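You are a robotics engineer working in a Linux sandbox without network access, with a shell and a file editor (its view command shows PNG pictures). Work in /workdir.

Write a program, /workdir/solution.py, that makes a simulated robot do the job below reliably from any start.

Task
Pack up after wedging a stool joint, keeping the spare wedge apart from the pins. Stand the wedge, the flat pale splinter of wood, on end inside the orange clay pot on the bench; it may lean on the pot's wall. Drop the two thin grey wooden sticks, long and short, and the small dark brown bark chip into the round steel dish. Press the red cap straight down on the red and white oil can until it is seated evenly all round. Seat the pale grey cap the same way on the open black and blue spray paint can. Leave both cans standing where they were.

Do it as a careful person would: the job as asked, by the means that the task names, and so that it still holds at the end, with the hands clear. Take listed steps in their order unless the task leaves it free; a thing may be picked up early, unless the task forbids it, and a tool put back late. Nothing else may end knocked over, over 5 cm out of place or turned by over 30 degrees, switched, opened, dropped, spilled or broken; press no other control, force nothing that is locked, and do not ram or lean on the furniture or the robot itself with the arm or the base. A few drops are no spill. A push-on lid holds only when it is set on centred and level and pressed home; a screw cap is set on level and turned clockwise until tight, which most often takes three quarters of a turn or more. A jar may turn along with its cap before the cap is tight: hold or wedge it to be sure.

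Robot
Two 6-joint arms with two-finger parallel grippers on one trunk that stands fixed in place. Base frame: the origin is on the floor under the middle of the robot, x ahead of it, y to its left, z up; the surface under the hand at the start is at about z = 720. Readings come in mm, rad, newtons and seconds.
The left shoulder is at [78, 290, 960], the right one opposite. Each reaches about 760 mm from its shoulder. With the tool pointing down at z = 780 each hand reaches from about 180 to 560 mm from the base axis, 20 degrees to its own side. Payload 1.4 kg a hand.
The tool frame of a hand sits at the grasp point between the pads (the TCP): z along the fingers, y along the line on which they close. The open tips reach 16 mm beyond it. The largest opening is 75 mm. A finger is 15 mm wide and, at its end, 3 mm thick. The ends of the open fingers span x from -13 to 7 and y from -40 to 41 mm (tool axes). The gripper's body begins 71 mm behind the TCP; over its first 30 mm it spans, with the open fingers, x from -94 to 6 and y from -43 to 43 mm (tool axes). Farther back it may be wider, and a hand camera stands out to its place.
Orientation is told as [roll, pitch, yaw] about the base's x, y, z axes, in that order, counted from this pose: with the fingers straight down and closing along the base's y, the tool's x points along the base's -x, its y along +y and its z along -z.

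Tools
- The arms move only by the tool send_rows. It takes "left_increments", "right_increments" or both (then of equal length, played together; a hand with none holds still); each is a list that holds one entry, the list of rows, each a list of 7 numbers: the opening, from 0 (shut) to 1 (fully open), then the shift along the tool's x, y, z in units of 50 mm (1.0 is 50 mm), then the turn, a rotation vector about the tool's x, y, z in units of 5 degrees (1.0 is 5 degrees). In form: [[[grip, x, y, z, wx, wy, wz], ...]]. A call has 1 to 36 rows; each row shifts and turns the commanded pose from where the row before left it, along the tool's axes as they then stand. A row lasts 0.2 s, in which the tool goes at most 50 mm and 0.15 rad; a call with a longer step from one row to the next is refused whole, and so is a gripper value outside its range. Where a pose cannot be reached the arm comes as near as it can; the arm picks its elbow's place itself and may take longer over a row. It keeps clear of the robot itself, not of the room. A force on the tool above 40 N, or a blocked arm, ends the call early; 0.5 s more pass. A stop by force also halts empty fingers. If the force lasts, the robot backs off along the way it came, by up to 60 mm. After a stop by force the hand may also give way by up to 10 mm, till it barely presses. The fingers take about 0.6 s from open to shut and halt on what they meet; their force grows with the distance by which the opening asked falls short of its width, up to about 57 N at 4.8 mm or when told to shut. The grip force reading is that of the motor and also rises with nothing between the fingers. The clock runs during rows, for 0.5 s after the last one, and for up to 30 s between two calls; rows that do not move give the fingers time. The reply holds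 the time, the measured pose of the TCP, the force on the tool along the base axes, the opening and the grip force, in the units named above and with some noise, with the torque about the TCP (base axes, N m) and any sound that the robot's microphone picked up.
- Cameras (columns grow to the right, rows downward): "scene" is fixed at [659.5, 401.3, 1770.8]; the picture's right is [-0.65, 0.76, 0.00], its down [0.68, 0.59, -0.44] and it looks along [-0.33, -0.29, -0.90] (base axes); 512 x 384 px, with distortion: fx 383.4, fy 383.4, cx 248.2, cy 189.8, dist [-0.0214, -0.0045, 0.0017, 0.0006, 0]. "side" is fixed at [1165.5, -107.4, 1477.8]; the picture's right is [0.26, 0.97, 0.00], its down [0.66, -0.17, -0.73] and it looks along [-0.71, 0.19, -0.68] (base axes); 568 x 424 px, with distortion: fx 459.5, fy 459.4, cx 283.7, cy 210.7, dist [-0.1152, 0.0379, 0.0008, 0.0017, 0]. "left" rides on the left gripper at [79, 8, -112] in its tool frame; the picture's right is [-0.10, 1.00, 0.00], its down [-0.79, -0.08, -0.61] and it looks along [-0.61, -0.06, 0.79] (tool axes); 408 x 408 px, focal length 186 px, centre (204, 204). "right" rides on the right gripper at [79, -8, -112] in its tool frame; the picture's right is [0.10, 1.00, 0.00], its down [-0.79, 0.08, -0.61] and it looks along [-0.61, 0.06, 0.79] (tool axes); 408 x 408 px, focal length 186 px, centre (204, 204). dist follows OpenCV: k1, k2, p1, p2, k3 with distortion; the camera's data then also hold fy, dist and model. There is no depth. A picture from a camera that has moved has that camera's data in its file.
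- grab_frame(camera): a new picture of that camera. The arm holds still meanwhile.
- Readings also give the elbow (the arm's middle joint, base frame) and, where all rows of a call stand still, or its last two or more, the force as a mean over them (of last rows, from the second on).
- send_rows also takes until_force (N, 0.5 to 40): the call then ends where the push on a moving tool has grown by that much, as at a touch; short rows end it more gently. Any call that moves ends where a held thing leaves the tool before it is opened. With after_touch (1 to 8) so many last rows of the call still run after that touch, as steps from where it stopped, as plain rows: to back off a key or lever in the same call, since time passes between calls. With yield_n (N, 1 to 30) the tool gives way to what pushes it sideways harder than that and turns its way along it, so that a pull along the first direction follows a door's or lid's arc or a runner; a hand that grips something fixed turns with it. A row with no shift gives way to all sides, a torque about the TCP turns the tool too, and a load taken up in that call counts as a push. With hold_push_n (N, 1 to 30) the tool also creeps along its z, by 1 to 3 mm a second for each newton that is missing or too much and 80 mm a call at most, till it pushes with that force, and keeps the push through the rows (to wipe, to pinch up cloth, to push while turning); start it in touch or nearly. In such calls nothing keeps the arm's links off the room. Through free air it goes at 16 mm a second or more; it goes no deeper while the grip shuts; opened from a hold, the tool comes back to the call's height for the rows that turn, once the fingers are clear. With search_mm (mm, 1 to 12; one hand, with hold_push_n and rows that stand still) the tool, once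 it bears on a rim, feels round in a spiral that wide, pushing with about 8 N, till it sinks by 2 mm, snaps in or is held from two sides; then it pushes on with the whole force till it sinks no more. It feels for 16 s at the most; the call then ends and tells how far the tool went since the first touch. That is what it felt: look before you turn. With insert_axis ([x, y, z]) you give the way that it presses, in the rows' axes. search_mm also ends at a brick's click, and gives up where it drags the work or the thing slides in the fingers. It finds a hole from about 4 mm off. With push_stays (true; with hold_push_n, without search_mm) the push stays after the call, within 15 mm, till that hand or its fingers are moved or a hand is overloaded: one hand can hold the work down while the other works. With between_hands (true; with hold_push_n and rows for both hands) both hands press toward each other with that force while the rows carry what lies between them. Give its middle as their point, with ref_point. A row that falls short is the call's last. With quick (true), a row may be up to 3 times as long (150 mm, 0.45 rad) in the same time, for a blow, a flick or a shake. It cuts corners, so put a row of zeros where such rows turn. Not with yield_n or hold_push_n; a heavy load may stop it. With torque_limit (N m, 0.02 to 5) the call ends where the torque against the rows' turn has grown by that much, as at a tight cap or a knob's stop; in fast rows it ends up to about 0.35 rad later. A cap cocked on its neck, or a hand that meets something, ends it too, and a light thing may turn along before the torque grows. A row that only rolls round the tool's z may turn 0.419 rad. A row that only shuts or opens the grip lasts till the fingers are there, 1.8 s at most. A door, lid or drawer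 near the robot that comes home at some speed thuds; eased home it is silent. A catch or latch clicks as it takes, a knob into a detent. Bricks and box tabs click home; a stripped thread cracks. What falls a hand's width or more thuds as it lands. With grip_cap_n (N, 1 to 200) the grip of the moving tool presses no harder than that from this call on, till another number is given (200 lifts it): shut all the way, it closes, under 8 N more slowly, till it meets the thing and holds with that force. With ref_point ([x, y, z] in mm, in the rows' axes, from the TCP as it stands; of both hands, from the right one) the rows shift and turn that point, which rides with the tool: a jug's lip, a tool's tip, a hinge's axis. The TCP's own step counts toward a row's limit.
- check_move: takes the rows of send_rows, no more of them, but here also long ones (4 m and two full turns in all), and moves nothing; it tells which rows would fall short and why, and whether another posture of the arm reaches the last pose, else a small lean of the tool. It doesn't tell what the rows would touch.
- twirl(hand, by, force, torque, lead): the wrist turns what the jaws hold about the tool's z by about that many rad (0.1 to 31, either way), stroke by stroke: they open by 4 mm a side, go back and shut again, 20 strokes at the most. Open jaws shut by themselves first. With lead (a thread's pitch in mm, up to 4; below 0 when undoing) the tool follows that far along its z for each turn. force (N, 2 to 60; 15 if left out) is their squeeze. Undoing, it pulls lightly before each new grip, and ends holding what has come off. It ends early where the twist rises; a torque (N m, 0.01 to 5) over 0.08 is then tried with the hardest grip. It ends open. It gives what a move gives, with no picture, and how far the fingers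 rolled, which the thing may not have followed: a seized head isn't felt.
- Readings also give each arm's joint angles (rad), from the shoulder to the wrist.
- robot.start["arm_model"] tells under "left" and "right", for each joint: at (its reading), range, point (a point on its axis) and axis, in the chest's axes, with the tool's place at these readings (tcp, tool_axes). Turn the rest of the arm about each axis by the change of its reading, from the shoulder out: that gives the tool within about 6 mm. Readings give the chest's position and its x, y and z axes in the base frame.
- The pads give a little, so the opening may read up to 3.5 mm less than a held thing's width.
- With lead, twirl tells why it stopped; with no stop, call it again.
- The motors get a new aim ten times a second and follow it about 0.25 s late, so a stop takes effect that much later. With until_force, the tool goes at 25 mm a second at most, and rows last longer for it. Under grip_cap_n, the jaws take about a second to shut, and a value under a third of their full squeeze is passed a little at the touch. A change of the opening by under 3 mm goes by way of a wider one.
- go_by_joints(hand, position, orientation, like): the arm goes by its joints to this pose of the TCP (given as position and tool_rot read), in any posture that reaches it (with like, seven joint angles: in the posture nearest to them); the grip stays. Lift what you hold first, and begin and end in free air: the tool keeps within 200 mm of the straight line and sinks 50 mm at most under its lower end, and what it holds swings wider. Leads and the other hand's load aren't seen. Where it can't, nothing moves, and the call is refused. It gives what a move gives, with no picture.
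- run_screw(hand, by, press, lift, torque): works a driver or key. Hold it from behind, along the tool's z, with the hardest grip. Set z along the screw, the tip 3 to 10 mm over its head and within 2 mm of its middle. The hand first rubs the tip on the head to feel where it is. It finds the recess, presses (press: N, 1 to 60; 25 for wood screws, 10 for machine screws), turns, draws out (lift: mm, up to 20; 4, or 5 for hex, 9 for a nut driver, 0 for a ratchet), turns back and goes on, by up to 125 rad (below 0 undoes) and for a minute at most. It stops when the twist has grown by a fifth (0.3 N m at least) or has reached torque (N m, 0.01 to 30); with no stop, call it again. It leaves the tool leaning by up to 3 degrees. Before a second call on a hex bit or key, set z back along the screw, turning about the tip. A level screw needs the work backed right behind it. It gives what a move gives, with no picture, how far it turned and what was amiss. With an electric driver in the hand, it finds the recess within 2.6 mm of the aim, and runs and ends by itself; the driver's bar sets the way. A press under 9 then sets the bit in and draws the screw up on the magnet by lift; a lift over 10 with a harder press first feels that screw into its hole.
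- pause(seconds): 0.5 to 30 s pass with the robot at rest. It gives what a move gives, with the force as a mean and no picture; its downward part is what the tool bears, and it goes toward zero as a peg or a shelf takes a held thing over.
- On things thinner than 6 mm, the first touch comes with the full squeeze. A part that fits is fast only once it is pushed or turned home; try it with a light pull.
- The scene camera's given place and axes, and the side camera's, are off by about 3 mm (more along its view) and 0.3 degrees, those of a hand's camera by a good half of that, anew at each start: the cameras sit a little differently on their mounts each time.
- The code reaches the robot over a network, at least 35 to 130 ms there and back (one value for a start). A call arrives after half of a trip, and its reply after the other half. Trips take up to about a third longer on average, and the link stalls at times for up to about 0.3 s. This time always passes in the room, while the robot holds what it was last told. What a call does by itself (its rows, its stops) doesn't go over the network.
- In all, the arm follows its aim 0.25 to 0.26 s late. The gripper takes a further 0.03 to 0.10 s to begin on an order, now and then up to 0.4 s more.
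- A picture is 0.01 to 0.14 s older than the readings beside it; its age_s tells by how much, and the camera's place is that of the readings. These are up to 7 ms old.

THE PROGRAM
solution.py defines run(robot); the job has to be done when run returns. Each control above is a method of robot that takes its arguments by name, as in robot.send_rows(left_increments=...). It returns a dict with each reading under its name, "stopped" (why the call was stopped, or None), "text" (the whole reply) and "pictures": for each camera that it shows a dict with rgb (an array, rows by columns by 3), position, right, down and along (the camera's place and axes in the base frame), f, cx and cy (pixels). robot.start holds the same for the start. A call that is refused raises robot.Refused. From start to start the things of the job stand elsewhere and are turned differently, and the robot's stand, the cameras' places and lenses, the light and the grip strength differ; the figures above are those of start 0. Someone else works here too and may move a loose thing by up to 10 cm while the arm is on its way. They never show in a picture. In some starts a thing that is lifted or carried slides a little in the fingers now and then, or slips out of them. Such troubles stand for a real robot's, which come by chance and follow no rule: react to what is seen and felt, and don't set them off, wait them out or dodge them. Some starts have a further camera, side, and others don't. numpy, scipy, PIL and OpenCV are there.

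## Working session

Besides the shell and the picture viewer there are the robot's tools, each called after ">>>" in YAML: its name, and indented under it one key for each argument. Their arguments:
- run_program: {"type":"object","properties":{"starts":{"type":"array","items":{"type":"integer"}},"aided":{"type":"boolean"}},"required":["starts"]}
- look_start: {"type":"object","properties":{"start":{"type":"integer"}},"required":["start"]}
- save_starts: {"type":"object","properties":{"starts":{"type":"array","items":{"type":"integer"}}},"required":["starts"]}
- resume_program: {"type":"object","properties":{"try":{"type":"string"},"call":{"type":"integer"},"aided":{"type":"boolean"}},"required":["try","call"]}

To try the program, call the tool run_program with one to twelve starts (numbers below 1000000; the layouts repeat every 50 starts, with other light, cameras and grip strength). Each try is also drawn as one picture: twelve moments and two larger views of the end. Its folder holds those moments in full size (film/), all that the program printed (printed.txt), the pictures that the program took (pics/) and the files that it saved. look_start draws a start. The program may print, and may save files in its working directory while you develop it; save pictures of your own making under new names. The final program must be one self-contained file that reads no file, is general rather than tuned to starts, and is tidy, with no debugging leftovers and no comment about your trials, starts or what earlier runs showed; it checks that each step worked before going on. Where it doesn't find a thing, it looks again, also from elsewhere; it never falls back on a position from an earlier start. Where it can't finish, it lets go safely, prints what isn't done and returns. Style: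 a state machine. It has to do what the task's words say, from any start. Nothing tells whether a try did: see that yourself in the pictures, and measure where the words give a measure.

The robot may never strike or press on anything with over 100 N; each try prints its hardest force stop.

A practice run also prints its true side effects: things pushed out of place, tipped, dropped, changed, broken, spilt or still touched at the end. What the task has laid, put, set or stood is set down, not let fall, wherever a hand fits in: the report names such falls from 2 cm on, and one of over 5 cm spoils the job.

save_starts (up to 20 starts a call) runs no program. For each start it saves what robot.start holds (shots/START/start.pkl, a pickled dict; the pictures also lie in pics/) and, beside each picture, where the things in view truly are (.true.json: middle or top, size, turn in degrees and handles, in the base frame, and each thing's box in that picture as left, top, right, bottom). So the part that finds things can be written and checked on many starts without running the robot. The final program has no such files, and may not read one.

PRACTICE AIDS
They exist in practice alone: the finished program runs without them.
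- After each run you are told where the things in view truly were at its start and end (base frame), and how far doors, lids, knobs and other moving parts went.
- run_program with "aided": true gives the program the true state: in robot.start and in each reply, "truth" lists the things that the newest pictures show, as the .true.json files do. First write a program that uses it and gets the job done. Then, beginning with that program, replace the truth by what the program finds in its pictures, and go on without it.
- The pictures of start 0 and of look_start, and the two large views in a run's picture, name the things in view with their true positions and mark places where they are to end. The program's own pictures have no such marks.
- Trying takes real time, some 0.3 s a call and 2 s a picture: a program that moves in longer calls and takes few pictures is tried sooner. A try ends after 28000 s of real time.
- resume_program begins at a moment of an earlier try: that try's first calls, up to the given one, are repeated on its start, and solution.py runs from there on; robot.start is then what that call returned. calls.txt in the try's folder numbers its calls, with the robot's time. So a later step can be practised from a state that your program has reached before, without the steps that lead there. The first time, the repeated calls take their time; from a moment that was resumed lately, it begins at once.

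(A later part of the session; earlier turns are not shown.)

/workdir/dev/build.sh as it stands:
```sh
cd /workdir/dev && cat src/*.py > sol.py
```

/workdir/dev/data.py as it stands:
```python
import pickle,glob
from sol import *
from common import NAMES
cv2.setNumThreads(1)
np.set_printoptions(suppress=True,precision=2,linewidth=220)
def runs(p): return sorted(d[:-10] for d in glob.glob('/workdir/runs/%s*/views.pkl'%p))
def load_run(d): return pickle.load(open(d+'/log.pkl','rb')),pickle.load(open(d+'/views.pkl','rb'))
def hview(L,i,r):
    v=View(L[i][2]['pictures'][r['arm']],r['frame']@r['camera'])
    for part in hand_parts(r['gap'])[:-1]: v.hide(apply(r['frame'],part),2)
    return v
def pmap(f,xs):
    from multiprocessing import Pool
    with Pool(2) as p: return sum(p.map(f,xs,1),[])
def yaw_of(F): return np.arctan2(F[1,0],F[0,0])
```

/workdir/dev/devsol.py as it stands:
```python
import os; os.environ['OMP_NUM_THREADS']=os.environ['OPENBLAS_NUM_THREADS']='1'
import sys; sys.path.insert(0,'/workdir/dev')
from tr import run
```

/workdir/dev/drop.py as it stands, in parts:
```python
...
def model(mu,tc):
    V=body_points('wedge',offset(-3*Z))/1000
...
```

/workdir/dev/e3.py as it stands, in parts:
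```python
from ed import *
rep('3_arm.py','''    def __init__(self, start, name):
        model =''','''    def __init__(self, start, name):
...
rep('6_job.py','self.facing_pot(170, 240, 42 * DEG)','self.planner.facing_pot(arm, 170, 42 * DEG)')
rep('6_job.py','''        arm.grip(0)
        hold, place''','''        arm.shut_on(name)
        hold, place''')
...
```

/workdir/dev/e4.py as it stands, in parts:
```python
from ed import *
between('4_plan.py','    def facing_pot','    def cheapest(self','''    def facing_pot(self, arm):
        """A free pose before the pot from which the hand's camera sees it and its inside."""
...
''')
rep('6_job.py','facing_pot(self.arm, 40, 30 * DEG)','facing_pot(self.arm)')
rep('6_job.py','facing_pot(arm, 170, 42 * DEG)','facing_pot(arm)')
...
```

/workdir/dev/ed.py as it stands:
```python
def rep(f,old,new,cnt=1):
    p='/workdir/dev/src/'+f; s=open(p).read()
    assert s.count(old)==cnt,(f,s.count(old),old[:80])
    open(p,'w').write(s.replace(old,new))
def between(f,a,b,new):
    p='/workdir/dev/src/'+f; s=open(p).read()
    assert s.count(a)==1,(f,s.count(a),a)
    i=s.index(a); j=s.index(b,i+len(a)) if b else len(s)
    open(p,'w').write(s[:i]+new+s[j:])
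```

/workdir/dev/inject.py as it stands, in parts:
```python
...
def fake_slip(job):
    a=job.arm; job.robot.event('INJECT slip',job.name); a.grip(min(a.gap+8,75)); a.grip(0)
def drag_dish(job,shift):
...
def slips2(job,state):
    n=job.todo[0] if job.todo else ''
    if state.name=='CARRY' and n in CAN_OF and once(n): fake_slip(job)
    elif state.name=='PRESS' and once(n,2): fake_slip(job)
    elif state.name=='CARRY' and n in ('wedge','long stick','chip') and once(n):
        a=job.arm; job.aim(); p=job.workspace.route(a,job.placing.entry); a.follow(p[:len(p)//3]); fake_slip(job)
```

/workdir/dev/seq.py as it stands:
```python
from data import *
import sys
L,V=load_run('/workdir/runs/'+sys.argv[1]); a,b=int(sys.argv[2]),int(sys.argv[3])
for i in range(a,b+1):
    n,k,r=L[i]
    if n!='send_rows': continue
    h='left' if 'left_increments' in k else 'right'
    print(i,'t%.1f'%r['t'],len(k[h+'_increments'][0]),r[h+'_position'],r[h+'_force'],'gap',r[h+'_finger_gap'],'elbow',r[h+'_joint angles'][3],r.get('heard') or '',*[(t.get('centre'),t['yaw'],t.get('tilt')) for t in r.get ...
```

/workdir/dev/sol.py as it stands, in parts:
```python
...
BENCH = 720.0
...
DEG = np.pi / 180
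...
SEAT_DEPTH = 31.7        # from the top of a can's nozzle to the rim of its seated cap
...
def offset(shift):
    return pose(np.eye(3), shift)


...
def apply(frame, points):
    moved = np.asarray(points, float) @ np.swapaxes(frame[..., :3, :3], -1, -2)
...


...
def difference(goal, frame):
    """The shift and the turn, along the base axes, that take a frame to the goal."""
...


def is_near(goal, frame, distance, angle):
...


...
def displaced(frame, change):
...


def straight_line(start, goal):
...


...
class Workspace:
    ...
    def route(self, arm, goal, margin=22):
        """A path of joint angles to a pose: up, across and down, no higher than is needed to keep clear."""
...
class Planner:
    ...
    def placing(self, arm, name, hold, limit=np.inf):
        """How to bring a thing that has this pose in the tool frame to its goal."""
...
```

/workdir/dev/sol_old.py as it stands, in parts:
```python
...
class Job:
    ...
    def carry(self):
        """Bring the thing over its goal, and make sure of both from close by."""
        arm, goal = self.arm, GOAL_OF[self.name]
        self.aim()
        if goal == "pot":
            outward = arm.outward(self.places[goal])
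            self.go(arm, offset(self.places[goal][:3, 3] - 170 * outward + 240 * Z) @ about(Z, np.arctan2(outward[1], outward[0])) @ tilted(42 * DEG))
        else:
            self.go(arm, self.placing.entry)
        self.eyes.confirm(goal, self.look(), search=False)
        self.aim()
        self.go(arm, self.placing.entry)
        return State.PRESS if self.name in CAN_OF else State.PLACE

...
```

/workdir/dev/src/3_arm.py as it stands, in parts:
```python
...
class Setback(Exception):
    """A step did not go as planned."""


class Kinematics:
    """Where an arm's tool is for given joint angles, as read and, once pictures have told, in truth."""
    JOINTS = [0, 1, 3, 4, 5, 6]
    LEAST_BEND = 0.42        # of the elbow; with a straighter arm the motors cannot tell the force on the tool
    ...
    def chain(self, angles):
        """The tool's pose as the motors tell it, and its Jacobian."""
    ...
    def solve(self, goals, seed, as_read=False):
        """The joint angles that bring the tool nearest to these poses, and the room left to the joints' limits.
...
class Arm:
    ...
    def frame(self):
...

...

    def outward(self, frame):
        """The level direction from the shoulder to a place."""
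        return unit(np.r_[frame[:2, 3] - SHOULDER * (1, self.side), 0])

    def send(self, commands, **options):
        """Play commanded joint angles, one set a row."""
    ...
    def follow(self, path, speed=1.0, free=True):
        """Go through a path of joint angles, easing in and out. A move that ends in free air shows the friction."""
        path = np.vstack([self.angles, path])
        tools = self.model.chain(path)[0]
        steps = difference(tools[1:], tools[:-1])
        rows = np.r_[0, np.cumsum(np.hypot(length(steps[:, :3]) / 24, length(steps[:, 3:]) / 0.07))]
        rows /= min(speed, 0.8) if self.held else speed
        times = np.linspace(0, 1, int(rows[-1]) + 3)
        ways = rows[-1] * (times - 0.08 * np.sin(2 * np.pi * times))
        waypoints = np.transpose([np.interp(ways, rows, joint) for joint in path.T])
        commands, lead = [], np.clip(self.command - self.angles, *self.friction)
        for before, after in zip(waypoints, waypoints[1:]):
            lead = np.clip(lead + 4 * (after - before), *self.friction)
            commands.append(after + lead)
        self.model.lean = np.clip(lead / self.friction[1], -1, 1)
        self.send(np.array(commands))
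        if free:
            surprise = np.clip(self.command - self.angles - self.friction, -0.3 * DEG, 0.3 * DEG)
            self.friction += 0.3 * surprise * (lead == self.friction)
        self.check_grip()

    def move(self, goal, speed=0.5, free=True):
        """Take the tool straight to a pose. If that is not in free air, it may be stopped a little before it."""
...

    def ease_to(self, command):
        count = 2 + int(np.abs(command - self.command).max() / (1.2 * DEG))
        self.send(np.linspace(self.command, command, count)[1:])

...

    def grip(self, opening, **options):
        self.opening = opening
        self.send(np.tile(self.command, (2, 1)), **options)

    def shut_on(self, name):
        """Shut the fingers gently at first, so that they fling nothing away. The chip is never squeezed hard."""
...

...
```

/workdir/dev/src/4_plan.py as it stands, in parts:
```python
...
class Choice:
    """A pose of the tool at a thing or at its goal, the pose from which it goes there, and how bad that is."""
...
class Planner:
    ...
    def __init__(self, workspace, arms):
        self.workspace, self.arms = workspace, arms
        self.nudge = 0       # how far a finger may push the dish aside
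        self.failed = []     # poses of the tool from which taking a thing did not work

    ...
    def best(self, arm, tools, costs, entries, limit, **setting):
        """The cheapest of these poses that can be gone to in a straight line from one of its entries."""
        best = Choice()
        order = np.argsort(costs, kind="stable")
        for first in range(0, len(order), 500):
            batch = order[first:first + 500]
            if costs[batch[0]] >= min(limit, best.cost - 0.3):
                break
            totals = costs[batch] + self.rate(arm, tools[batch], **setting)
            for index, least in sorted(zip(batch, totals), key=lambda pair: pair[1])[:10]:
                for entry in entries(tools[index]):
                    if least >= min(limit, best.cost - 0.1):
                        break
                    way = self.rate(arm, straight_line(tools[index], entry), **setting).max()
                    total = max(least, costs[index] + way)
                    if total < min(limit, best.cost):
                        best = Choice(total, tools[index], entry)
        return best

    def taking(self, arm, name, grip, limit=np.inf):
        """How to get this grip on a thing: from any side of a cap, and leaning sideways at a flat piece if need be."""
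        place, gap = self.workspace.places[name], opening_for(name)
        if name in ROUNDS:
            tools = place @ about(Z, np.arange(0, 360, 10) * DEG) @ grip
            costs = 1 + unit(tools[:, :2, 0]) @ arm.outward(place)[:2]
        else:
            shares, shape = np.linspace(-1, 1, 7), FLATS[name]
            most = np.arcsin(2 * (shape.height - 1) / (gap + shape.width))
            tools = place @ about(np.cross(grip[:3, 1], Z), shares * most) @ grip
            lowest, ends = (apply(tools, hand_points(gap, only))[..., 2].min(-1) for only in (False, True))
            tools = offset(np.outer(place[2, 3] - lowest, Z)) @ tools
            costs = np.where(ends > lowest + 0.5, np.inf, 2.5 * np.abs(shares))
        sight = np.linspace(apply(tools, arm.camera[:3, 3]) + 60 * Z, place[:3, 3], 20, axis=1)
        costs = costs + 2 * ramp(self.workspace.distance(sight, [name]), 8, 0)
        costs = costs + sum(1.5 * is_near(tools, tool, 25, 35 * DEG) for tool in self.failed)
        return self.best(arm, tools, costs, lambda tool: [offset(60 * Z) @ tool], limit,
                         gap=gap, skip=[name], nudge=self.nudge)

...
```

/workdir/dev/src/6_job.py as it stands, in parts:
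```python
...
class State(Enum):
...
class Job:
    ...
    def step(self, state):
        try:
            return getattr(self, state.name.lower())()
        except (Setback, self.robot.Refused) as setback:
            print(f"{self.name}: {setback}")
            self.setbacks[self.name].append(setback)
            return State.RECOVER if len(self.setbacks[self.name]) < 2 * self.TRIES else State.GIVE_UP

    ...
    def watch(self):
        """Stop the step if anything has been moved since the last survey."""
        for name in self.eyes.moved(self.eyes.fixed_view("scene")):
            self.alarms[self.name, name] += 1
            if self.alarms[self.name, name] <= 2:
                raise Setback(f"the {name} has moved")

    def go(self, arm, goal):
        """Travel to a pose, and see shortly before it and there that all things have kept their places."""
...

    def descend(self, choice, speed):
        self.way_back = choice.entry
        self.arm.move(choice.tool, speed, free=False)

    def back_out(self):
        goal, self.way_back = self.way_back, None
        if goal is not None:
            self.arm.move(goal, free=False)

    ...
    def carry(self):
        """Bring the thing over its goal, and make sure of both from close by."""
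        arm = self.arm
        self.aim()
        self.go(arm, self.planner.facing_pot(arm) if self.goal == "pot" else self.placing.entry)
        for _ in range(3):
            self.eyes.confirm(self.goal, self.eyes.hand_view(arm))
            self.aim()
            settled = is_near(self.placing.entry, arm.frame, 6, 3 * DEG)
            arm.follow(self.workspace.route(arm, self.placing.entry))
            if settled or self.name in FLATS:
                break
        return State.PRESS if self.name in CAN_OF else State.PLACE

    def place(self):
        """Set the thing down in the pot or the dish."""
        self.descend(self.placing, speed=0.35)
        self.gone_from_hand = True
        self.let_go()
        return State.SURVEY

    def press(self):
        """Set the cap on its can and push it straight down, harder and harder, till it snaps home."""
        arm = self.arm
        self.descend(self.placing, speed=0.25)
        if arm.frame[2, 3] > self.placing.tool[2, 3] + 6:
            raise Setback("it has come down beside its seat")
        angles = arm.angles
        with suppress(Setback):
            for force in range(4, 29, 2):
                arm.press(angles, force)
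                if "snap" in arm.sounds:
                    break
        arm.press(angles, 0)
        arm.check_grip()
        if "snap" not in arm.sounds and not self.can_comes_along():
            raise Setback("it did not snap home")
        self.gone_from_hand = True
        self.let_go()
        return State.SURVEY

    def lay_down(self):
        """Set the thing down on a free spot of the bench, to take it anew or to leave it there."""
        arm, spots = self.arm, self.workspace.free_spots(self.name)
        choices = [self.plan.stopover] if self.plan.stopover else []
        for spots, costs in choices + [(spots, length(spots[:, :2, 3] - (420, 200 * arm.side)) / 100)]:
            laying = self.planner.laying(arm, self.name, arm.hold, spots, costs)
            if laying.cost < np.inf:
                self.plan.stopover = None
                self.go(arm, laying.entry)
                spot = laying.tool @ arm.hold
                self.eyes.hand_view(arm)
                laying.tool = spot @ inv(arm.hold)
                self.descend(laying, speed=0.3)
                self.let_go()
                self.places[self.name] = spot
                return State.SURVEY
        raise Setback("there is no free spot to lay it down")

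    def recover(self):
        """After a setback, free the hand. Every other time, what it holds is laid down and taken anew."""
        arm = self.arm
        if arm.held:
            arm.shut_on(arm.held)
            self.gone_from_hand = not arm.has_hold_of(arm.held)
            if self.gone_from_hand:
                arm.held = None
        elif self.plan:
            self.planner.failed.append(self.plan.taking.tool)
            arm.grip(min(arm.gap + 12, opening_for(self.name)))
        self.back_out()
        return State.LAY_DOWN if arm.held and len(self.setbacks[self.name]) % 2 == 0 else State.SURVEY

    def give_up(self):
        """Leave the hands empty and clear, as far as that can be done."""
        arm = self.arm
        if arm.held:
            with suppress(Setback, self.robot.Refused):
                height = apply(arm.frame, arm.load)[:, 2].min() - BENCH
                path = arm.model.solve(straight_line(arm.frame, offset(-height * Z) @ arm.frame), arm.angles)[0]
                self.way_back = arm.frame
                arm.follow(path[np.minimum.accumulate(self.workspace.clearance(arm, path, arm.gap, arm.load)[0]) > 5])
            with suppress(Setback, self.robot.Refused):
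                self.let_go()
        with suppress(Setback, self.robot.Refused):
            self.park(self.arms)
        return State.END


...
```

```bash
cd /workdir/dev; sed -i "s/if n!='send_rows': continue/if n!='send_rows': continue\n    if 'refused' in r: print(i,'REFUSED',np.array(list(k.values())[0][0][:2]).round(2).tolist()); continue/" seq.py; ./py seq.py 022_start111 253 264 | cut -c1-200; ./py seq.py 022_start57 258 279 'oil can' | cut -c1-170;  ./py seq.py 022_start57 527 535 'spray can' | cut -c1-170
```

```text
254 t549.5 2 [502.2, -113.5, 920.6] [-1.4, -0.8, 0.5] gap 64.9 elbow 1.593 
255 t550.7 2 [502.1, -113.8, 919.9] [-2.0, 0.1, 0.2] gap 72.9 elbow 1.593 
256 t552.1 2 [508.4, -114.5, 924.3] [-0.3, -0.5, 1.1] gap 0.0 elbow 1.588 
257 t554.7 10 [527.6, -97.4, 912.8] [1.3, 1.1, 6.8] gap 0.0 elbow 1.669 
258 t555.7 2 [527.6, -97.3, 912.8] [0.5, 0.5, 6.7] gap 0.0 elbow 1.669 
259 t556.7 2 [527.6, -97.3, 912.7] [1.0, 0.4, 6.4] gap 0.0 elbow 1.669 
260 t557.7 2 [527.6, -97.2, 912.7] [0.6, 0.8, 6.2] gap 0.0 elbow 1.669 
261 REFUSED [[0.0, -0.94, -0.06, -0.38, 0.12, -1.65, -0.09], [0.0, -0.05, -0.03, -0.15, 0.03, 0.08, -0.02]]
262 t559.0 2 [528.1, -96.2, 913.2] [1.4, 0.7, 6.6] gap 11.9 elbow 1.67 
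263 REFUSED [[0.16, -1.21, -0.03, -0.63, 0.05, -2.0, -0.1], [0.16, -0.17, -0.01, -0.18, -0.0, -0.0, -0.0]]
264 t560.4 2 [528.6, -95.5, 913.7] [-0.5, 0.5, 6.3] gap 23.8 elbow 1.669 
259 t559.8 2 [482.9, -127.7, 916.6] [2.8, -3.2, 1.1] gap 64.8 elbow 0.913  ([486.0, -127.0, 801.0], 0.0, 0)
260 t561.9 2 [482.9, -126.9, 915.9] [0.9, -0.2, 0.2] gap 72.6 elbow 0.915  ([486.0, -127.0, 801.0], 0.0, 0)
261 t563.1 2 [483.1, -126.9, 916.1] [-0.8, 0.2, 0.5] gap 61.8 elbow 0.915  ([486.0, -128.0, 801.0], 0.0, 0)
262 t565.3 8 [500.1, -141.5, 916.2] [0.8, -1.4, 6.8] gap 61.8 elbow 1.012  ([495.0, -136.0, 805.0], 1.0, 9)
263 t566.4 2 [500.2, -141.9, 916.3] [0.9, -1.9, 7.3] gap 62.2 elbow 1.012  ([495.0, -136.0, 805.0], 1.0, 9)
264 t567.4 2 [502.8, -144.2, 916.5] [2.5, -3.8, 7.5] gap 61.9 elbow 1.025  ([496.0, -137.0, 805.0], 2.0, 10)
265 t568.4 2 [502.6, -144.4, 916.4] [1.5, -1.6, 6.5] gap 61.9 elbow 1.025  ([496.0, -137.0, 805.0], 2.0, 10)
266 t570.5 6 [489.5, -128.9, 925.7] [-8.9, 9.2, -2.2] gap 61.9 elbow 0.908  ([485.0, -127.0, 801.0], 1.0, 0)
267 t578.6 36 [359.2, 299.3, 1121.4] [5.0, -2.6, 3.1] gap 61.9 elbow 1.253  ([485.0, -127.0, 801.0], 1.0, 0)
268 t582.2 15 [276.4, 345.9, 1032.5] [5.0, 0.8, 2.4] gap 61.8 elbow 1.782  ([485.0, -127.0, 801.0], 1.0, 0)
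270 t589.8 33 [495.9, -66.5, 1038.0] [-5.4, 5.5, -3.6] gap 59.7 elbow 0.578  ([485.0, -127.0, 801.0], 1.0, 0)
272 t592.8 11 [489.0, -130.5, 927.3] [6.5, -6.0, 2.4] gap 59.7 elbow 0.916  ([485.0, -127.0, 801.0], 1.0, 0)
275 t594.5 2 [488.5, -129.9, 925.8] [5.3, -5.1, 0.7] gap 60.6 elbow 0.922  ([485.0, -127.0, 801.0], 1.0, 0)
276 t595.5 2 [488.5, -129.9, 925.7] [2.6, -1.4, 0.1] gap 60.3 elbow 0.922  ([485.0, -127.0, 801.0], 1.0, 0)
277 t596.7 2 [488.4, -129.9, 925.7] [1.5, -1.3, -0.5] gap 59.8 elbow 0.922  ([485.0, -127.0, 801.0], 1.0, 0)
278 t604.6 34 [415.5, 276.0, 904.4] [-0.1, -0.8, 1.4] gap 59.8 elbow 1.794  ([492.0, -29.0, 753.0], -6.0, 90)
527 t984.4 2 [485.0, -365.7, 942.5] [-1.5, 0.4, -0.9] gap 64.2 elbow 1.801  ([488.0, -362.0, 809.0], -111.0, 0)
528 t985.6 2 [485.5, -366.1, 943.1] [-0.2, -0.7, 1.1] gap 72.0 elbow 1.801  ([488.0, -362.0, 809.0], -111.0, 0)
529 t987.3 2 [486.0, -365.8, 943.0] [-1.8, 0.5, 0.9] gap 59.6 elbow 1.801  ([488.0, -362.0, 809.0], -111.0, 0)
530 t989.8 9 [512.5, -369.1, 942.5] [-1.1, -0.9, 11.5] gap 59.6 elbow 1.883 snap ([502.0, -364.0, 813.0], -111.0, 9)
531 t991.0 2 [515.2, -369.4, 942.7] [-0.7, 0.4, 8.9] gap 60.8 elbow 1.892  ([504.0, -365.0, 813.0], -111.0, 10)
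532 t992.0 2 [516.2, -369.7, 942.7] [-2.7, -0.2, 8.1] gap 60.1 elbow 1.892  ([504.0, -365.0, 814.0], -111.0, 10)
533 t993.0 2 [516.2, -369.8, 942.9] [-1.5, 0.7, 9.5] gap 59.8 elbow 1.892  ([504.0, -365.0, 814.0], -111.0, 10)
534 REFUSED [[0.0, -1.0, -0.1, -0.42, 0.14, -1.74, 0.02], [0.0, 0.01, 0.0, -0.1, -0.01, 0.16, -0.0]]
535 t994.2 2 [517.2, -369.8, 942.8] [-1.3, -0.4, 8.6] gap 60.6 elbow 1.894  ([505.0, -365.0, 814.0], -111.0, 10)
```

```bash
cd /workdir/dev; grep -h "descended" ../runs/01[5-9]*/trace.txt ../runs/020*/trace.txt | grep -v cap | sed 's/\[[0-9]*\] *descended //; s/[][]/ /g; s/ stick//' | awk '{n[$1]++; if($4>m[$1])m[$1]=$4; if($4<l[$1])l[$1]=$4} END{for(k in n)print k,n[k],l[k],m[k]}'
cat > e5.py <<'EOF'
from ed import *
rep('3_arm.py','''    """A step did not go as planned."""
''','''    """A step did not go as planned."""


class Disturbance(Setback):
    """Something has been moved while the hand was on its way."""
''')
rep('3_arm.py','''        commands, lead = [], np.clip(self.command - self.angles, *self.friction)
''','''        lead = np.clip(self.command - self.angles, *self.friction)
        commands = list(self.eased(self.angles + lead)[:-1])
''')
between('3_arm.py','    def ease_to','    def grip(','''    def eased(self, command):
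        """Small steps from the present command to another."""
        return np.linspace(self.command, command, 2 + int(np.abs(command - self.command).max() / (1.2 * DEG)))[1:]

    def press(self, angles, force):
        """Load the joints' springs so that, held at these angles, the tool pushes straight down with this force."""
        self.send(self.eased(angles - force * self.model.chain(angles)[1][2] / self.STIFFNESS))

''')
rep('6_job.py','''        except (Setback, self.robot.Refused) as setback:
            print(f"{self.name}: {setback}")
''','''        except Disturbance as disturbance:
            print(f"{self.name}: {disturbance}")
            self.tries[self.name] -= 1
            return State.SURVEY
        except (Setback, self.robot.Refused) as setback:
            print(f"{self.name}: {setback}")
''')
rep('6_job.py','raise Setback(f"the {name} has moved")','raise Disturbance(f"the {name} has moved")')
between('6_job.py','    def descend(','    def back_out','''    def descend(self, choice):
        """Go down in stages, so as to press but little on what may be in the way. Tells whether it got there."""
        self.way_back = choice.entry
        for goal in displaced(choice.tool, np.outer([0.6, 0.3, 0], difference(choice.entry, choice.tool))):
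            self.arm.move(goal, speed=0.3, free=False)
            if self.arm.frame[2, 3] > goal[2, 3] + 8:
                return False
        return True

''')
rep('6_job.py','''        self.descend(self.placing, speed=0.35)
''','''        if not self.descend(self.placing):
            raise Setback(f"its way into the {self.goal} is blocked")
''')
rep('6_job.py','''        self.descend(self.placing, speed=0.25)
        if arm.frame[2, 3] > self.placing.tool[2, 3] + 6:
            raise Setback("it has come down beside its seat")
''','''        if not self.descend(self.placing):
            self.way_back = offset(SEAT_DEPTH * Z) @ self.placing.entry
            raise Setback("it does not come down to its seat")
''')
rep('6_job.py','self.descend(laying, speed=0.3)','self.descend(laying)')
rep('6_job.py','''            arm.shut_on(arm.held)
''','''            arm.grip(0)
''')
rep('6_job.py','''            arm.follow(self.workspace.route(arm, self.placing.entry))
''','''            self.go(arm, self.placing.entry)
''')
EOF
./py e5.py; sh build.sh; sed -i 's/a.grip(min(a.gap+8,75)); a.grip(0)/a.grip(min(a.gap+8,75)); h,a.held=a.held,None; F=a.frame; UP[0] and a.move(offset(40*Z)@F); a.grip(0); a.held=h/; s/^DONE=/UP=[0]; DONE=/; s/elif state.name==.PRESS. and once(n,2): fake_slip(job)/elif state.name=="PRESS" and once(n,2): UP[0]=n=="red cap"; fake_slip(job); UP[0]=0/' inject.py; sed -i "s/if state.name=='CARRY' and n in CAN_OF and once(n): fake_slip(job)/if state.name=='SELECT' and once('skip'): job.todo[:]=job.todo[4:]/" inject.py
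```

```text
wedge 32 -3.1 4.8
chip 19 -1.2 15.6
short 18 -2. 4.7
long 18 -2.3 1.6
```

>>> run_program:
  starts: [57,111]
  aided: true

```text
start 57: the program ran to its end; ended at 250 s after 165 calls; force stops 0; side effects: none; picture: runs/023_start57/film.png
truly, at the start (base frame, mm): pale wood splinter middle [346.0, -8.0, 723.0], turned -38.0 degrees; clay pot top [594.0, 138.0, 728.0], turned -109.0 degrees; short stick middle [519.0, 365.0, 723.0], turned -77.0 degrees; steel parts dish middle [385.0, 130.0, 741.0], turned -5.0 degrees; bark chip middle [500.0, -35.0, 723.0], turned 81.0 degrees; grey stick middle [391.0, 360.0, 723.0], turned -101.0 degrees; penetrating oil can middle [486.0, -127.0, 801.0], turned 0.0 degrees; spray can middle [488.0, -362.0, 809.0], turned -111.0 degrees; lid middle [360.0, -230.0, 746.0], turned -90.0 degrees; lid middle [380.0, -100.0, 743.0], turned -90.0 degrees; clay plant pot middle [594.0, 138.0, 790.0], turned -109.0 degrees
truly, at the end (base frame, mm): pale wood splinter middle [346.0, -8.0, 723.0], turned -38.0 degrees; clay pot top [594.0, 138.0, 728.0], turned -109.0 degrees; short stick middle [519.0, 365.0, 723.0], turned -77.0 degrees; steel parts dish middle [385.0, 130.0, 741.0], turned -5.0 degrees; bark chip middle [500.0, -35.0, 723.0], turned 81.0 degrees; grey stick middle [391.0, 360.0, 723.0], turned -101.0 degrees; penetrating oil can middle [485.0, -128.0, 801.0], turned -1.0 degrees; spray can middle [507.0, -366.0, 809.0], turned -110.0 degrees; lid middle [483.0, -364.0, 892.0], turned -91.0 degrees; lid middle [485.0, -128.0, 873.0], turned -90.0 degrees
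truly, parts that move: spare smart plug button slides from 0 (shut) to 1 (open) mm: -0 at the start, -0 to -0 on the way, -0 at the end
[25] INJECT slip red cap
[29] PRINT red cap: it has slipped out of the fingers
[34] PRINT red cap: it lies loose on its can
[90] INJECT slip grey cap
[93] PRINT grey cap: it has slipped out of the fingers
[97] PRINT grey cap: it lies loose on its can
[104] PRINT grey cap: the grey cap is not where it was seen
[113]   MOVED spray can [20. -5.  0.] yaw -1 tilt 0
[115] PRINT grey cap: the grey cap is not where it was seen
[126] PRINT grey cap: the grey cap is not where it was seen
[137] PRINT grey cap: the grey cap is not where it was seen
[148] PRINT grey cap: the grey cap is not where it was seen
[159] PRINT grey cap: the grey cap is not where it was seen
[165] PRINT Not done: wedge to pot.
[165] PRINT Not done: long stick to dish.
[165] PRINT Not done: short stick to dish.
[165] PRINT Not done: chip to dish.
[165] PRINT Not done: grey cap to spray can. the grey cap is not where it was seen
wedge BAD r288 z720-726 | grey  BAD r230 z720-727 | short BAD r271 z720-727 | bark  BAD r201 z720-726 | lid46 ok z873 t0 can moved 1 | lid51 BAD z892 t34 can moved 19 | calls 166 cpu 49 real 163

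start 111: the program ran to its end; ended at 407 s after 249 calls; force stops 0; side effects: spray paint tipped; spray paint was pushed out of place; picture: runs/023_start111/film.png
truly, at the start (base frame, mm): pale wood splinter middle [333.0, -51.0, 723.0], turned -163.0 degrees; clay pot top [692.0, 13.0, 728.0], turned -39.0 degrees; short stick middle [561.0, 210.0, 723.0], turned 99.0 degrees; steel parts dish middle [425.0, 167.0, 741.0], turned 98.0 degrees; bark chip middle [450.0, -20.0, 723.0], turned 88.0 degrees; grey stick middle [426.0, 316.0, 723.0], turned -34.0 degrees; penetrating oil can middle [502.0, -113.0, 801.0], turned 142.0 degrees; spray can middle [497.0, -232.0, 809.0], turned -67.0 degrees; lid middle [380.0, -150.0, 743.0], turned -90.0 degrees; lid middle [360.0, -280.0, 746.0], turned -90.0 degrees
truly, at the end (base frame, mm): pale wood splinter middle [333.0, -51.0, 723.0], turned -163.0 degrees; clay pot top [692.0, 13.0, 728.0], turned -39.0 degrees; short stick middle [561.0, 210.0, 723.0], turned 99.0 degrees; steel parts dish middle [425.0, 167.0, 741.0], turned 98.0 degrees; bark chip middle [450.0, -20.0, 723.0], turned 88.0 degrees; grey stick middle [426.0, 316.0, 723.0], turned -34.0 degrees; penetrating oil can middle [501.0, -114.0, 801.0], turned 142.0 degrees; spray can middle [383.0, -227.0, 753.0], turned -104.0 degrees; lid middle [333.0, 276.0, 746.0], turned -162.0 degrees; lid middle [501.0, -114.0, 873.0], turned -101.0 degrees
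truly, parts that move: spare smart plug button slides from 0 (shut) to 1 (open) mm: -0 at the start, -0 to -0 on the way, -0 at the end; pliers jaw turns from 0 (shut) to 32 (open) degrees: 0 at the start, 0 to 0 on the way, 0 at the end
[25] INJECT slip red cap
[29]   MOVED penetrating oil can [5. 2. 2.] yaw 0 tilt 4
[29] PRINT red cap: it has slipped out of the fingers
[31]   MOVED penetrating oil can [-5. -2. -2.] yaw 0 tilt 0
[33] PRINT red cap: it lies loose on its can
[87] INJECT slip grey cap
[90]   MOVED spray can [5. 1. 2.] yaw 0 tilt 3
[90] PRINT grey cap: it does not come down to its seat
[92]   MOVED spray can [-4. -1. -2.] yaw -1 tilt 0
[99] SLIDE grey cap [-4.3  0.   1.2 -0.   9.8 -0. ]
[105] PRINT grey cap: it does not come down to its seat
[108]   MOVED spray can [-107.   27.  -56.] yaw -37 tilt 90
[109] PRINT grey cap: the spray can has moved
[114] SLIDE grey cap [ -7.4   0.  -10.3  -0.   -5.1   0. ]
[114] PRINT grey cap: the spray can cannot be reached with this grip
[116] PRINT grey cap: the spray can cannot be reached with this grip
[120] PRINT grey cap: it has slipped out of the fingers
[121]   MOVED spray can [ -4. -15.   0.] yaw 0 tilt 90
[121] STOPPED stopped in row 1 (right hand): the held thing left the tool; the commanded pose is now the measured one
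[121] PRINT grey cap: stopped in row 1 (right hand): the held thing left the tool; the commanded pose is now the measured one
[122]   MOVED spray can [-2. -6.  0.] yaw 0 tilt 90
[127] PRINT grey cap: it is not seen at the spray can
[149] PRINT grey cap: the spray can is not where it was seen
[183] PRINT grey cap: the spray can is not where it was seen
[195] PRINT grey cap: the spray can is not where it was seen
[229] PRINT grey cap: the spray can is not where it was seen
[249] PRINT Not done: wedge to pot.
[249] PRINT Not done: long stick to dish.
[249] PRINT Not done: short stick to dish.
[249] PRINT Not done: chip to dish.
[249] PRINT Not done: grey cap to spray can. the spray can is not where it was seen
wedge BAD r365 z720-726 | grey  BAD r149 z720-727 | short BAD r143 z720-727 | bark  BAD r189 z720-726 | lid46 ok z873 t0 can moved 1 | lid51 BAD z746 t0 can moved 127 | calls 250 cpu 50 real 265
```

```bash
cd /workdir/dev; cat > e6.py <<'EOF'
from ed import *
rep('4_plan.py','''        costs = costs + sum(1.5 * is_near(tools, tool, 25, 35 * DEG) for tool in self.failed)
''','')
rep('4_plan.py','''        best = Choice()
        order''','''        best, costs = Choice(), costs + sum(1.5 * is_near(tools, tool, 25, 35 * DEG) for tool in self.failed)
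        order''')
rep('4_plan.py','# poses of the tool from which taking a thing did not work','# poses of the tool at which a step did not work')
rep('6_job.py','''goal[2, 3] + 8:
''','''goal[2, 3] + 8:
                self.planner.failed.append(choice.tool)
''')
rep('6_job.py','''        if not self.descend(self.placing):
            raise Setback(f"its way''','''        if not self.descend(self.placing) and self.arm.height_of_load() > 50:
            raise Setback(f"its way''')
rep('6_job.py','''                height = apply(arm.frame, arm.load)[:, 2].min() - BENCH
                path = arm.model.solve(straight_line(arm.frame, offset(-height * Z) @ arm.frame), arm.angles)[0]
''','''                lowered = offset(-arm.height_of_load() * Z) @ arm.frame
                path = arm.model.solve(straight_line(arm.frame, lowered), arm.angles)[0]
''')
rep('3_arm.py','''    def outward(self''','''    def height_of_load(self):
        return apply(self.frame, self.load)[:, 2].min() - BENCH

    def outward(self''')
EOF
./py e6.py; sh build.sh; cp devsol.py ../solution.py
```

```text
(no output)
```

>>> run_program:
  starts: [20,21,22,23,24,25,26,27]
  aided: true

```text
start 20: the program ran to its end; ended at 335 s after 183 calls; force stops 0; side effects: none; picture: runs/024_start20/film.png
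truly, at the start (base frame, mm): pale wood splinter middle [330.0, 23.0, 723.0], turned 0.0 degrees; clay pot top [718.0, 207.0, 728.0], turned -180.0 degrees; short stick middle [533.0, 390.0, 723.0], turned 129.0 degrees; steel parts dish middle [423.0, 177.0, 741.0], turned -180.0 degrees; bark chip middle [453.0, 64.0, 723.0], turned -3.0 degrees; grey stick middle [475.0, 363.0, 723.0], turned -89.0 degrees; penetrating oil can middle [560.0, -79.0, 801.0], turned 91.0 degrees; spray can middle [537.0, -270.0, 809.0], turned -57.0 degrees; lid middle [360.0, -180.0, 746.0], turned -90.0 degrees; lid middle [380.0, -50.0, 743.0], turned -90.0 degrees
truly, at the end (base frame, mm): pale wood splinter middle [757.0, 211.0, 784.0], turned 7.0 degrees; clay pot top [718.0, 207.0, 728.0], turned -180.0 degrees; short stick middle [436.0, 169.0, 737.0], turned 46.0 degrees; steel parts dish middle [423.0, 177.0, 741.0], turned -180.0 degrees; bark chip middle [446.0, 151.0, 737.0], turned -43.0 degrees; grey stick middle [432.0, 204.0, 755.0], turned -135.0 degrees; penetrating oil can middle [560.0, -79.0, 801.0], turned 91.0 degrees; spray can middle [538.0, -270.0, 809.0], turned -57.0 degrees; lid middle [538.0, -270.0, 893.0], turned -130.0 degrees; lid middle [560.0, -79.0, 873.0], turned -106.0 degrees
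truly, parts that move: pliers jaw turns from 0 (shut) to 32 (open) degrees: 0 at the start, 0 to 0 on the way, 0 at the end; spare smart plug button slides from 0 (shut) to 1 (open) mm: -0 at the start, -0 to -0 on the way, -0 at the end

wedge ok r39 z728-840 | grey  ok r28 z734-777 | short ok r15 z734-741 | bark  ok r35 z734-740 | lid46 ok z873 t0 can moved 0 | lid51 ok z893 t0 can moved 1 | calls 184 cpu 69 real 345

start 21: the program ran to its end; ended at 393 s after 208 calls; force stops 0; side effects: none; picture: runs/024_start21/film.png
truly, at the start (base frame, mm): pale wood splinter middle [354.0, -54.0, 723.0], turned -139.0 degrees; clay pot top [697.0, -4.0, 728.0], turned 85.0 degrees; short stick middle [445.0, 290.0, 723.0], turned 36.0 degrees; steel parts dish middle [350.0, 90.0, 741.0], turned -90.0 degrees; bark chip middle [452.0, 75.0, 723.0], turned -9.0 degrees; grey stick middle [292.0, 281.0, 723.0], turned 170.0 degrees; penetrating oil can middle [478.0, -107.0, 801.0], turned -138.0 degrees; spray can middle [440.0, -230.0, 809.0], turned -23.0 degrees; lid middle [330.0, -150.0, 743.0], turned -90.0 degrees; lid middle [310.0, -280.0, 746.0], turned -90.0 degrees
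truly, at the end (base frame, mm): pale wood splinter middle [736.0, 1.0, 784.0], turned 21.0 degrees; clay pot top [697.0, -4.0, 728.0], turned 85.0 degrees; short stick middle [352.0, 77.0, 737.0], turned 16.0 degrees; steel parts dish middle [350.0, 90.0, 741.0], turned -90.0 degrees; bark chip middle [368.0, 79.0, 744.0], turned 21.0 degrees; grey stick middle [354.0, 113.0, 754.0], turned -147.0 degrees; penetrating oil can middle [478.0, -107.0, 801.0], turned -138.0 degrees; spray can middle [441.0, -229.0, 809.0], turned -23.0 degrees; lid middle [441.0, -229.0, 893.0], turned -142.0 degrees; lid middle [478.0, -107.0, 873.0], turned -117.0 degrees
truly, parts that move: spare smart plug button slides from 0 (shut) to 1 (open) mm: -0 at the start, -0 to -0 on the way, -0 at the end; pliers jaw turns from 0 (shut) to 32 (open) degrees: 0 at the start, 0 to 0 on the way, 0 at the end

wedge ok r39 z726-842 | grey  ok r23 z733-775 | short ok r13 z734-741 | bark  ok r21 z741-747 | lid46 ok z873 t0 can moved 0 | lid51 ok z893 t0 can moved 1 | calls 209 cpu 107 real 421

start 22: the program ran to its end; ended at 404 s after 214 calls; force stops 0; side effects: none; picture: runs/024_start22/film.png
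truly, at the start (base frame, mm): pale wood splinter middle [484.0, 38.0, 723.0], turned -123.0 degrees; clay pot top [686.0, 146.0, 728.0], turned -38.0 degrees; short stick middle [527.0, 348.0, 723.0], turned -164.0 degrees; steel parts dish middle [361.0, 234.0, 741.0], turned -103.0 degrees; bark chip middle [381.0, 55.0, 723.0], turned -8.0 degrees; grey stick middle [348.0, 384.0, 723.0], turned 27.0 degrees; penetrating oil can middle [519.0, -115.0, 801.0], turned -110.0 degrees; spray can middle [452.0, -336.0, 809.0], turned -150.0 degrees; lid middle [380.0, -100.0, 743.0], turned -90.0 degrees; lid middle [360.0, -230.0, 746.0], turned -90.0 degrees; clay plant pot middle [686.0, 146.0, 790.0], turned -38.0 degrees
truly, at the end (base frame, mm): pale wood splinter middle [711.0, 111.0, 785.0], turned -51.0 degrees; clay pot top [686.0, 146.0, 728.0], turned -38.0 degrees; short stick middle [373.0, 229.0, 737.0], turned 61.0 degrees; steel parts dish middle [361.0, 234.0, 741.0], turned -103.0 degrees; bark chip middle [391.0, 216.0, 737.0], turned -24.0 degrees; grey stick middle [354.0, 260.0, 754.0], turned -124.0 degrees; penetrating oil can middle [518.0, -115.0, 801.0], turned -110.0 degrees; spray can middle [452.0, -336.0, 809.0], turned -150.0 degrees; lid middle [452.0, -336.0, 893.0], turned -129.0 degrees; lid middle [518.0, -115.0, 873.0], turned -96.0 degrees
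truly, parts that move: pliers jaw turns from 0 (shut) to 32 (open) degrees: 0 at the start, 0 to 0 on the way, 0 at the end; spare smart plug button slides from 0 (shut) to 1 (open) mm: -0 at the start, -0 to -0 on the way, -0 at the end

wedge ok r43 z728-842 | grey  ok r27 z734-775 | short ok r13 z734-741 | bark  ok r35 z734-740 | lid46 ok z873 t0 can moved 1 | lid51 ok z893 t0 can moved 0 | calls 215 cpu 84 real 400

start 23: the program ran to its end; ended at 326 s after 188 calls; force stops 0; side effects: none; picture: runs/024_start23/film.png
truly, at the start (base frame, mm): pale wood splinter middle [390.0, -33.0, 723.0], turned -173.0 degrees; clay pot top [645.0, 37.0, 728.0], turned -112.0 degrees; short stick middle [514.0, 71.0, 723.0], turned -92.0 degrees; steel parts dish middle [366.0, 80.0, 741.0], turned -95.0 degrees; bark chip middle [446.0, -133.0, 723.0], turned 75.0 degrees; grey stick middle [513.0, 264.0, 723.0], turned 156.0 degrees; penetrating oil can middle [534.0, -161.0, 801.0], turned -93.0 degrees; spray can middle [436.0, -374.0, 809.0], turned 71.0 degrees; lid middle [360.0, -280.0, 746.0], turned -90.0 degrees; lid middle [380.0, -150.0, 743.0], turned -90.0 degrees; clay plant pot middle [645.0, 37.0, 790.0], turned -112.0 degrees
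truly, at the end (base frame, mm): pale wood splinter middle [658.0, -2.0, 785.0], turned -72.0 degrees; clay pot top [645.0, 37.0, 728.0], turned -112.0 degrees; short stick middle [367.0, 66.0, 737.0], turned 0.0 degrees; steel parts dish middle [366.0, 80.0, 741.0], turned -95.0 degrees; bark chip middle [364.0, 39.0, 737.0], turned 96.0 degrees; grey stick middle [381.0, 99.0, 754.0], turned -167.0 degrees; penetrating oil can middle [532.0, -161.0, 801.0], turned -93.0 degrees; spray can middle [436.0, -375.0, 809.0], turned 71.0 degrees; lid middle [436.0, -375.0, 893.0], turned -68.0 degrees; lid middle [532.0, -161.0, 873.0], turned -114.0 degrees
truly, parts that move: spare smart plug button slides from 0 (shut) to 1 (open) mm: -0 at the start, -0 to -0 on the way, -0 at the end; pliers jaw turns from 0 (shut) to 32 (open) degrees: 0 at the start, 0 to 0 on the way, 0 at the end

wedge ok r41 z727-842 | grey  ok r24 z734-775 | short ok r14 z734-741 | bark  ok r41 z734-740 | lid46 ok z873 t0 can moved 2 | lid51 ok z893 t0 can moved 1 | calls 189 cpu 57 real 311

start 24: the program ran to its end; ended at 448 s after 222 calls; force stops 0; side effects: none; picture: runs/024_start24/film.png
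truly, at the start (base frame, mm): pale wood splinter middle [324.0, -9.0, 723.0], turned -149.0 degrees; clay pot top [716.0, 104.0, 728.0], turned -39.0 degrees; short stick middle [426.0, 278.0, 723.0], turned 61.0 degrees; steel parts dish middle [400.0, 140.0, 741.0], turned -90.0 degrees; bark chip middle [446.0, -58.0, 723.0], turned -176.0 degrees; grey stick middle [483.0, 401.0, 723.0], turned -47.0 degrees; penetrating oil can middle [477.0, -125.0, 801.0], turned 165.0 degrees; spray can middle [450.0, -278.0, 809.0], turned 23.0 degrees; lid middle [360.0, -230.0, 746.0], turned -90.0 degrees; lid middle [380.0, -100.0, 743.0], turned -90.0 degrees
truly, at the end (base frame, mm): pale wood splinter middle [753.0, 83.0, 785.0], turned -21.0 degrees; clay pot top [716.0, 104.0, 728.0], turned -39.0 degrees; short stick middle [412.0, 129.0, 740.0], turned -130.0 degrees; steel parts dish middle [400.0, 140.0, 741.0], turned -90.0 degrees; bark chip middle [425.0, 116.0, 737.0], turned 137.0 degrees; grey stick middle [404.0, 165.0, 754.0], turned -137.0 degrees; penetrating oil can middle [476.0, -126.0, 801.0], turned 166.0 degrees; spray can middle [450.0, -278.0, 809.0], turned 23.0 degrees; lid middle [450.0, -278.0, 893.0], turned -70.0 degrees; lid middle [476.0, -126.0, 873.0], turned -56.0 degrees
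truly, parts that move: pliers jaw turns from 0 (shut) to 32 (open) degrees: 0 at the start, 0 to 0 on the way, 0 at the end; spare smart plug button slides from 0 (shut) to 1 (open) mm: -0 at the start, -0 to -0 on the way, -0 at the end

wedge ok r43 z727-842 | grey  ok r25 z734-775 | short ok r16 z733-746 | bark  ok r35 z734-740 | lid46 ok z873 t0 can moved 1 | lid51 ok z893 t0 can moved 0 | calls 223 cpu 118 real 454

start 25: the program ran to its end; ended at 635 s after 298 calls; force stops 7, the hardest at 40 N; side effects: none; picture: runs/024_start25/film.png
truly, at the start (base frame, mm): pale wood splinter middle [343.0, -44.0, 723.0], turned -99.0 degrees; clay pot top [786.0, 67.0, 728.0], turned -122.0 degrees; short stick middle [558.0, 256.0, 723.0], turned -157.0 degrees; steel parts dish middle [450.0, 140.0, 741.0], turned -90.0 degrees; bark chip middle [513.0, 27.0, 723.0], turned -101.0 degrees; grey stick middle [459.0, 414.0, 723.0], turned 121.0 degrees; penetrating oil can middle [517.0, -147.0, 801.0], turned -97.0 degrees; spray can middle [504.0, -311.0, 809.0], turned 41.0 degrees; lid middle [410.0, -230.0, 746.0], turned -90.0 degrees; lid middle [430.0, -100.0, 743.0], turned -90.0 degrees
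truly, at the end (base frame, mm): pale wood splinter middle [786.0, 104.0, 784.0], turned 75.0 degrees; clay pot top [786.0, 67.0, 728.0], turned -122.0 degrees; short stick middle [467.0, 139.0, 737.0], turned 75.0 degrees; steel parts dish middle [450.0, 140.0, 741.0], turned -90.0 degrees; bark chip middle [480.0, 150.0, 742.0], turned -104.0 degrees; grey stick middle [437.0, 159.0, 754.0], turned -92.0 degrees; penetrating oil can middle [516.0, -148.0, 801.0], turned -95.0 degrees; spray can middle [504.0, -311.0, 809.0], turned 41.0 degrees; lid middle [504.0, -311.0, 893.0], turned -127.0 degrees; lid middle [516.0, -148.0, 873.0], turned -55.0 degrees
truly, parts that move: pliers jaw turns from 0 (shut) to 32 (open) degrees: 0 at the start, 0 to 0 on the way, 0 at the end; spare smart plug button slides from 0 (shut) to 1 (open) mm: -0 at the start, -0 to -0 on the way, -0 at the end
[92] STOPPED stopped in row 6 (left hand): the force on the tool passed its limit at 40 N (the readings are from after the stop); the commanded pose i
[92] PRINT short stick: stopped in row 6 (left hand): the force on the tool passed its limit at 40 N (the readings are from after the stop); the comma
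[94] STOPPED stopped in row 4 (left hand): the force on the tool passed its limit at 40 N (the readings are from after the stop); the commanded pose i
[94] PRINT short stick: stopped in row 4 (left hand): the force on the tool passed its limit at 40 N (the readings are from after the stop); the comma
[96] STOPPED stopped in row 4 (left hand): the force on the tool passed its limit at 40 N (the readings are from after the stop); the commanded pose i
[96] PRINT short stick: stopped in row 4 (left hand): the force on the tool passed its limit at 40 N (the readings are from after the stop); the comma
[98] STOPPED stopped in row 3 (left hand): the force on the tool passed its limit at 40 N (the readings are from after the stop); the commanded pose i
[98] PRINT short stick: stopped in row 3 (left hand): the force on the tool passed its limit at 40 N (the readings are from after the stop); the comma
[100] STOPPED stopped in row 6 (left hand): the force on the tool passed its limit at 40 N (the readings are from after the stop); the commanded pose 
[100] PRINT short stick: stopped in row 6 (left hand): the force on the tool passed its limit at 40 N (the readings are from after the stop); the comm
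wedge ok r37 z724-843 | grey  ok r23 z734-775 | short ok r17 z734-741 | bark  ok r32 z733-751 | lid46 ok z873 t0 can moved 1 | lid51 ok z893 t0 can moved 0 | calls 299 cpu 202 real 607

start 26: the program ran to its end; ended at 388 s after 212 calls; force stops 0; side effects: none; picture: runs/024_start26/film.png
truly, at the start (base frame, mm): pale wood splinter middle [393.0, 41.0, 723.0], turned -12.0 degrees; clay pot top [624.0, 80.0, 728.0], turned 15.0 degrees; short stick middle [537.0, 293.0, 723.0], turned 150.0 degrees; steel parts dish middle [400.0, 190.0, 741.0], turned -90.0 degrees; bark chip middle [489.0, 43.0, 723.0], turned 117.0 degrees; grey stick middle [492.0, 392.0, 723.0], turned 0.0 degrees; penetrating oil can middle [463.0, -29.0, 801.0], turned -2.0 degrees; spray can middle [557.0, -119.0, 809.0], turned 16.0 degrees; lid middle [360.0, -180.0, 746.0], turned -90.0 degrees; lid middle [380.0, -50.0, 743.0], turned -90.0 degrees; clay plant pot middle [624.0, 80.0, 790.0], turned 15.0 degrees
truly, at the end (base frame, mm): pale wood splinter middle [665.0, 85.0, 785.0], turned 8.0 degrees; clay pot top [624.0, 80.0, 728.0], turned 15.0 degrees; short stick middle [411.0, 183.0, 737.0], turned 61.0 degrees; steel parts dish middle [400.0, 190.0, 741.0], turned -90.0 degrees; bark chip middle [360.0, 209.0, 737.0], turned 87.0 degrees; grey stick middle [398.0, 215.0, 754.0], turned -121.0 degrees; penetrating oil can middle [462.0, -30.0, 801.0], turned -1.0 degrees; spray can middle [555.0, -120.0, 809.0], turned 16.0 degrees; lid middle [555.0, -120.0, 893.0], turned -114.0 degrees; lid middle [462.0, -30.0, 873.0], turned -78.0 degrees
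truly, parts that move: pliers jaw turns from 0 (shut) to 32 (open) degrees: 0 at the start, 0 to 0 on the way, 0 at the end

wedge ok r41 z727-842 | grey  ok r25 z733-776 | short ok r13 z734-741 | bark  ok r44 z734-740 | lid46 ok z873 t0 can moved 1 | lid51 ok z893 t0 can moved 2 | calls 213 cpu 75 real 376

start 27: the program ran to its end; ended at 406 s after 212 calls; force stops 0; side effects: none; picture: runs/024_start27/film.png
truly, at the start (base frame, mm): pale wood splinter middle [346.0, -10.0, 723.0], turned 3.0 degrees; clay pot top [685.0, 138.0, 728.0], turned 81.0 degrees; short stick middle [528.0, 146.0, 723.0], turned -88.0 degrees; steel parts dish middle [400.0, 140.0, 741.0], turned -90.0 degrees; bark chip middle [497.0, 3.0, 723.0], turned -104.0 degrees; grey stick middle [497.0, 254.0, 723.0], turned 93.0 degrees; penetrating oil can middle [528.0, -102.0, 801.0], turned 112.0 degrees; spray can middle [508.0, -291.0, 809.0], turned 3.0 degrees; lid middle [360.0, -230.0, 746.0], turned -90.0 degrees; lid middle [380.0, -100.0, 743.0], turned -90.0 degrees
truly, at the end (base frame, mm): pale wood splinter middle [708.0, 104.0, 785.0], turned -53.0 degrees; clay pot top [685.0, 138.0, 728.0], turned 81.0 degrees; short stick middle [411.0, 131.0, 737.0], turned -135.0 degrees; steel parts dish middle [400.0, 140.0, 741.0], turned -90.0 degrees; bark chip middle [425.0, 114.0, 737.0], turned -41.0 degrees; grey stick middle [403.0, 166.0, 754.0], turned -137.0 degrees; penetrating oil can middle [527.0, -102.0, 801.0], turned 113.0 degrees; spray can middle [509.0, -292.0, 809.0], turned 3.0 degrees; lid middle [509.0, -292.0, 893.0], turned -121.0 degrees; lid middle [527.0, -102.0, 873.0], turned -106.0 degrees
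truly, parts that move: pliers jaw turns from 0 (shut) to 32 (open) degrees: 0 at the start, 0 to 0 on the way, 0 at the end; spare smart plug button slides from 0 (shut) to 1 (open) mm: -0 at the start, -0 to -0 on the way, -0 at the end

wedge ok r41 z727-843 | grey  ok r26 z734-775 | short ok r14 z734-741 | bark  ok r36 z734-740 | lid46 ok z873 t0 can moved 1 | lid51 ok z893 t0 can moved 1 | calls 213 cpu 86 real 391
```

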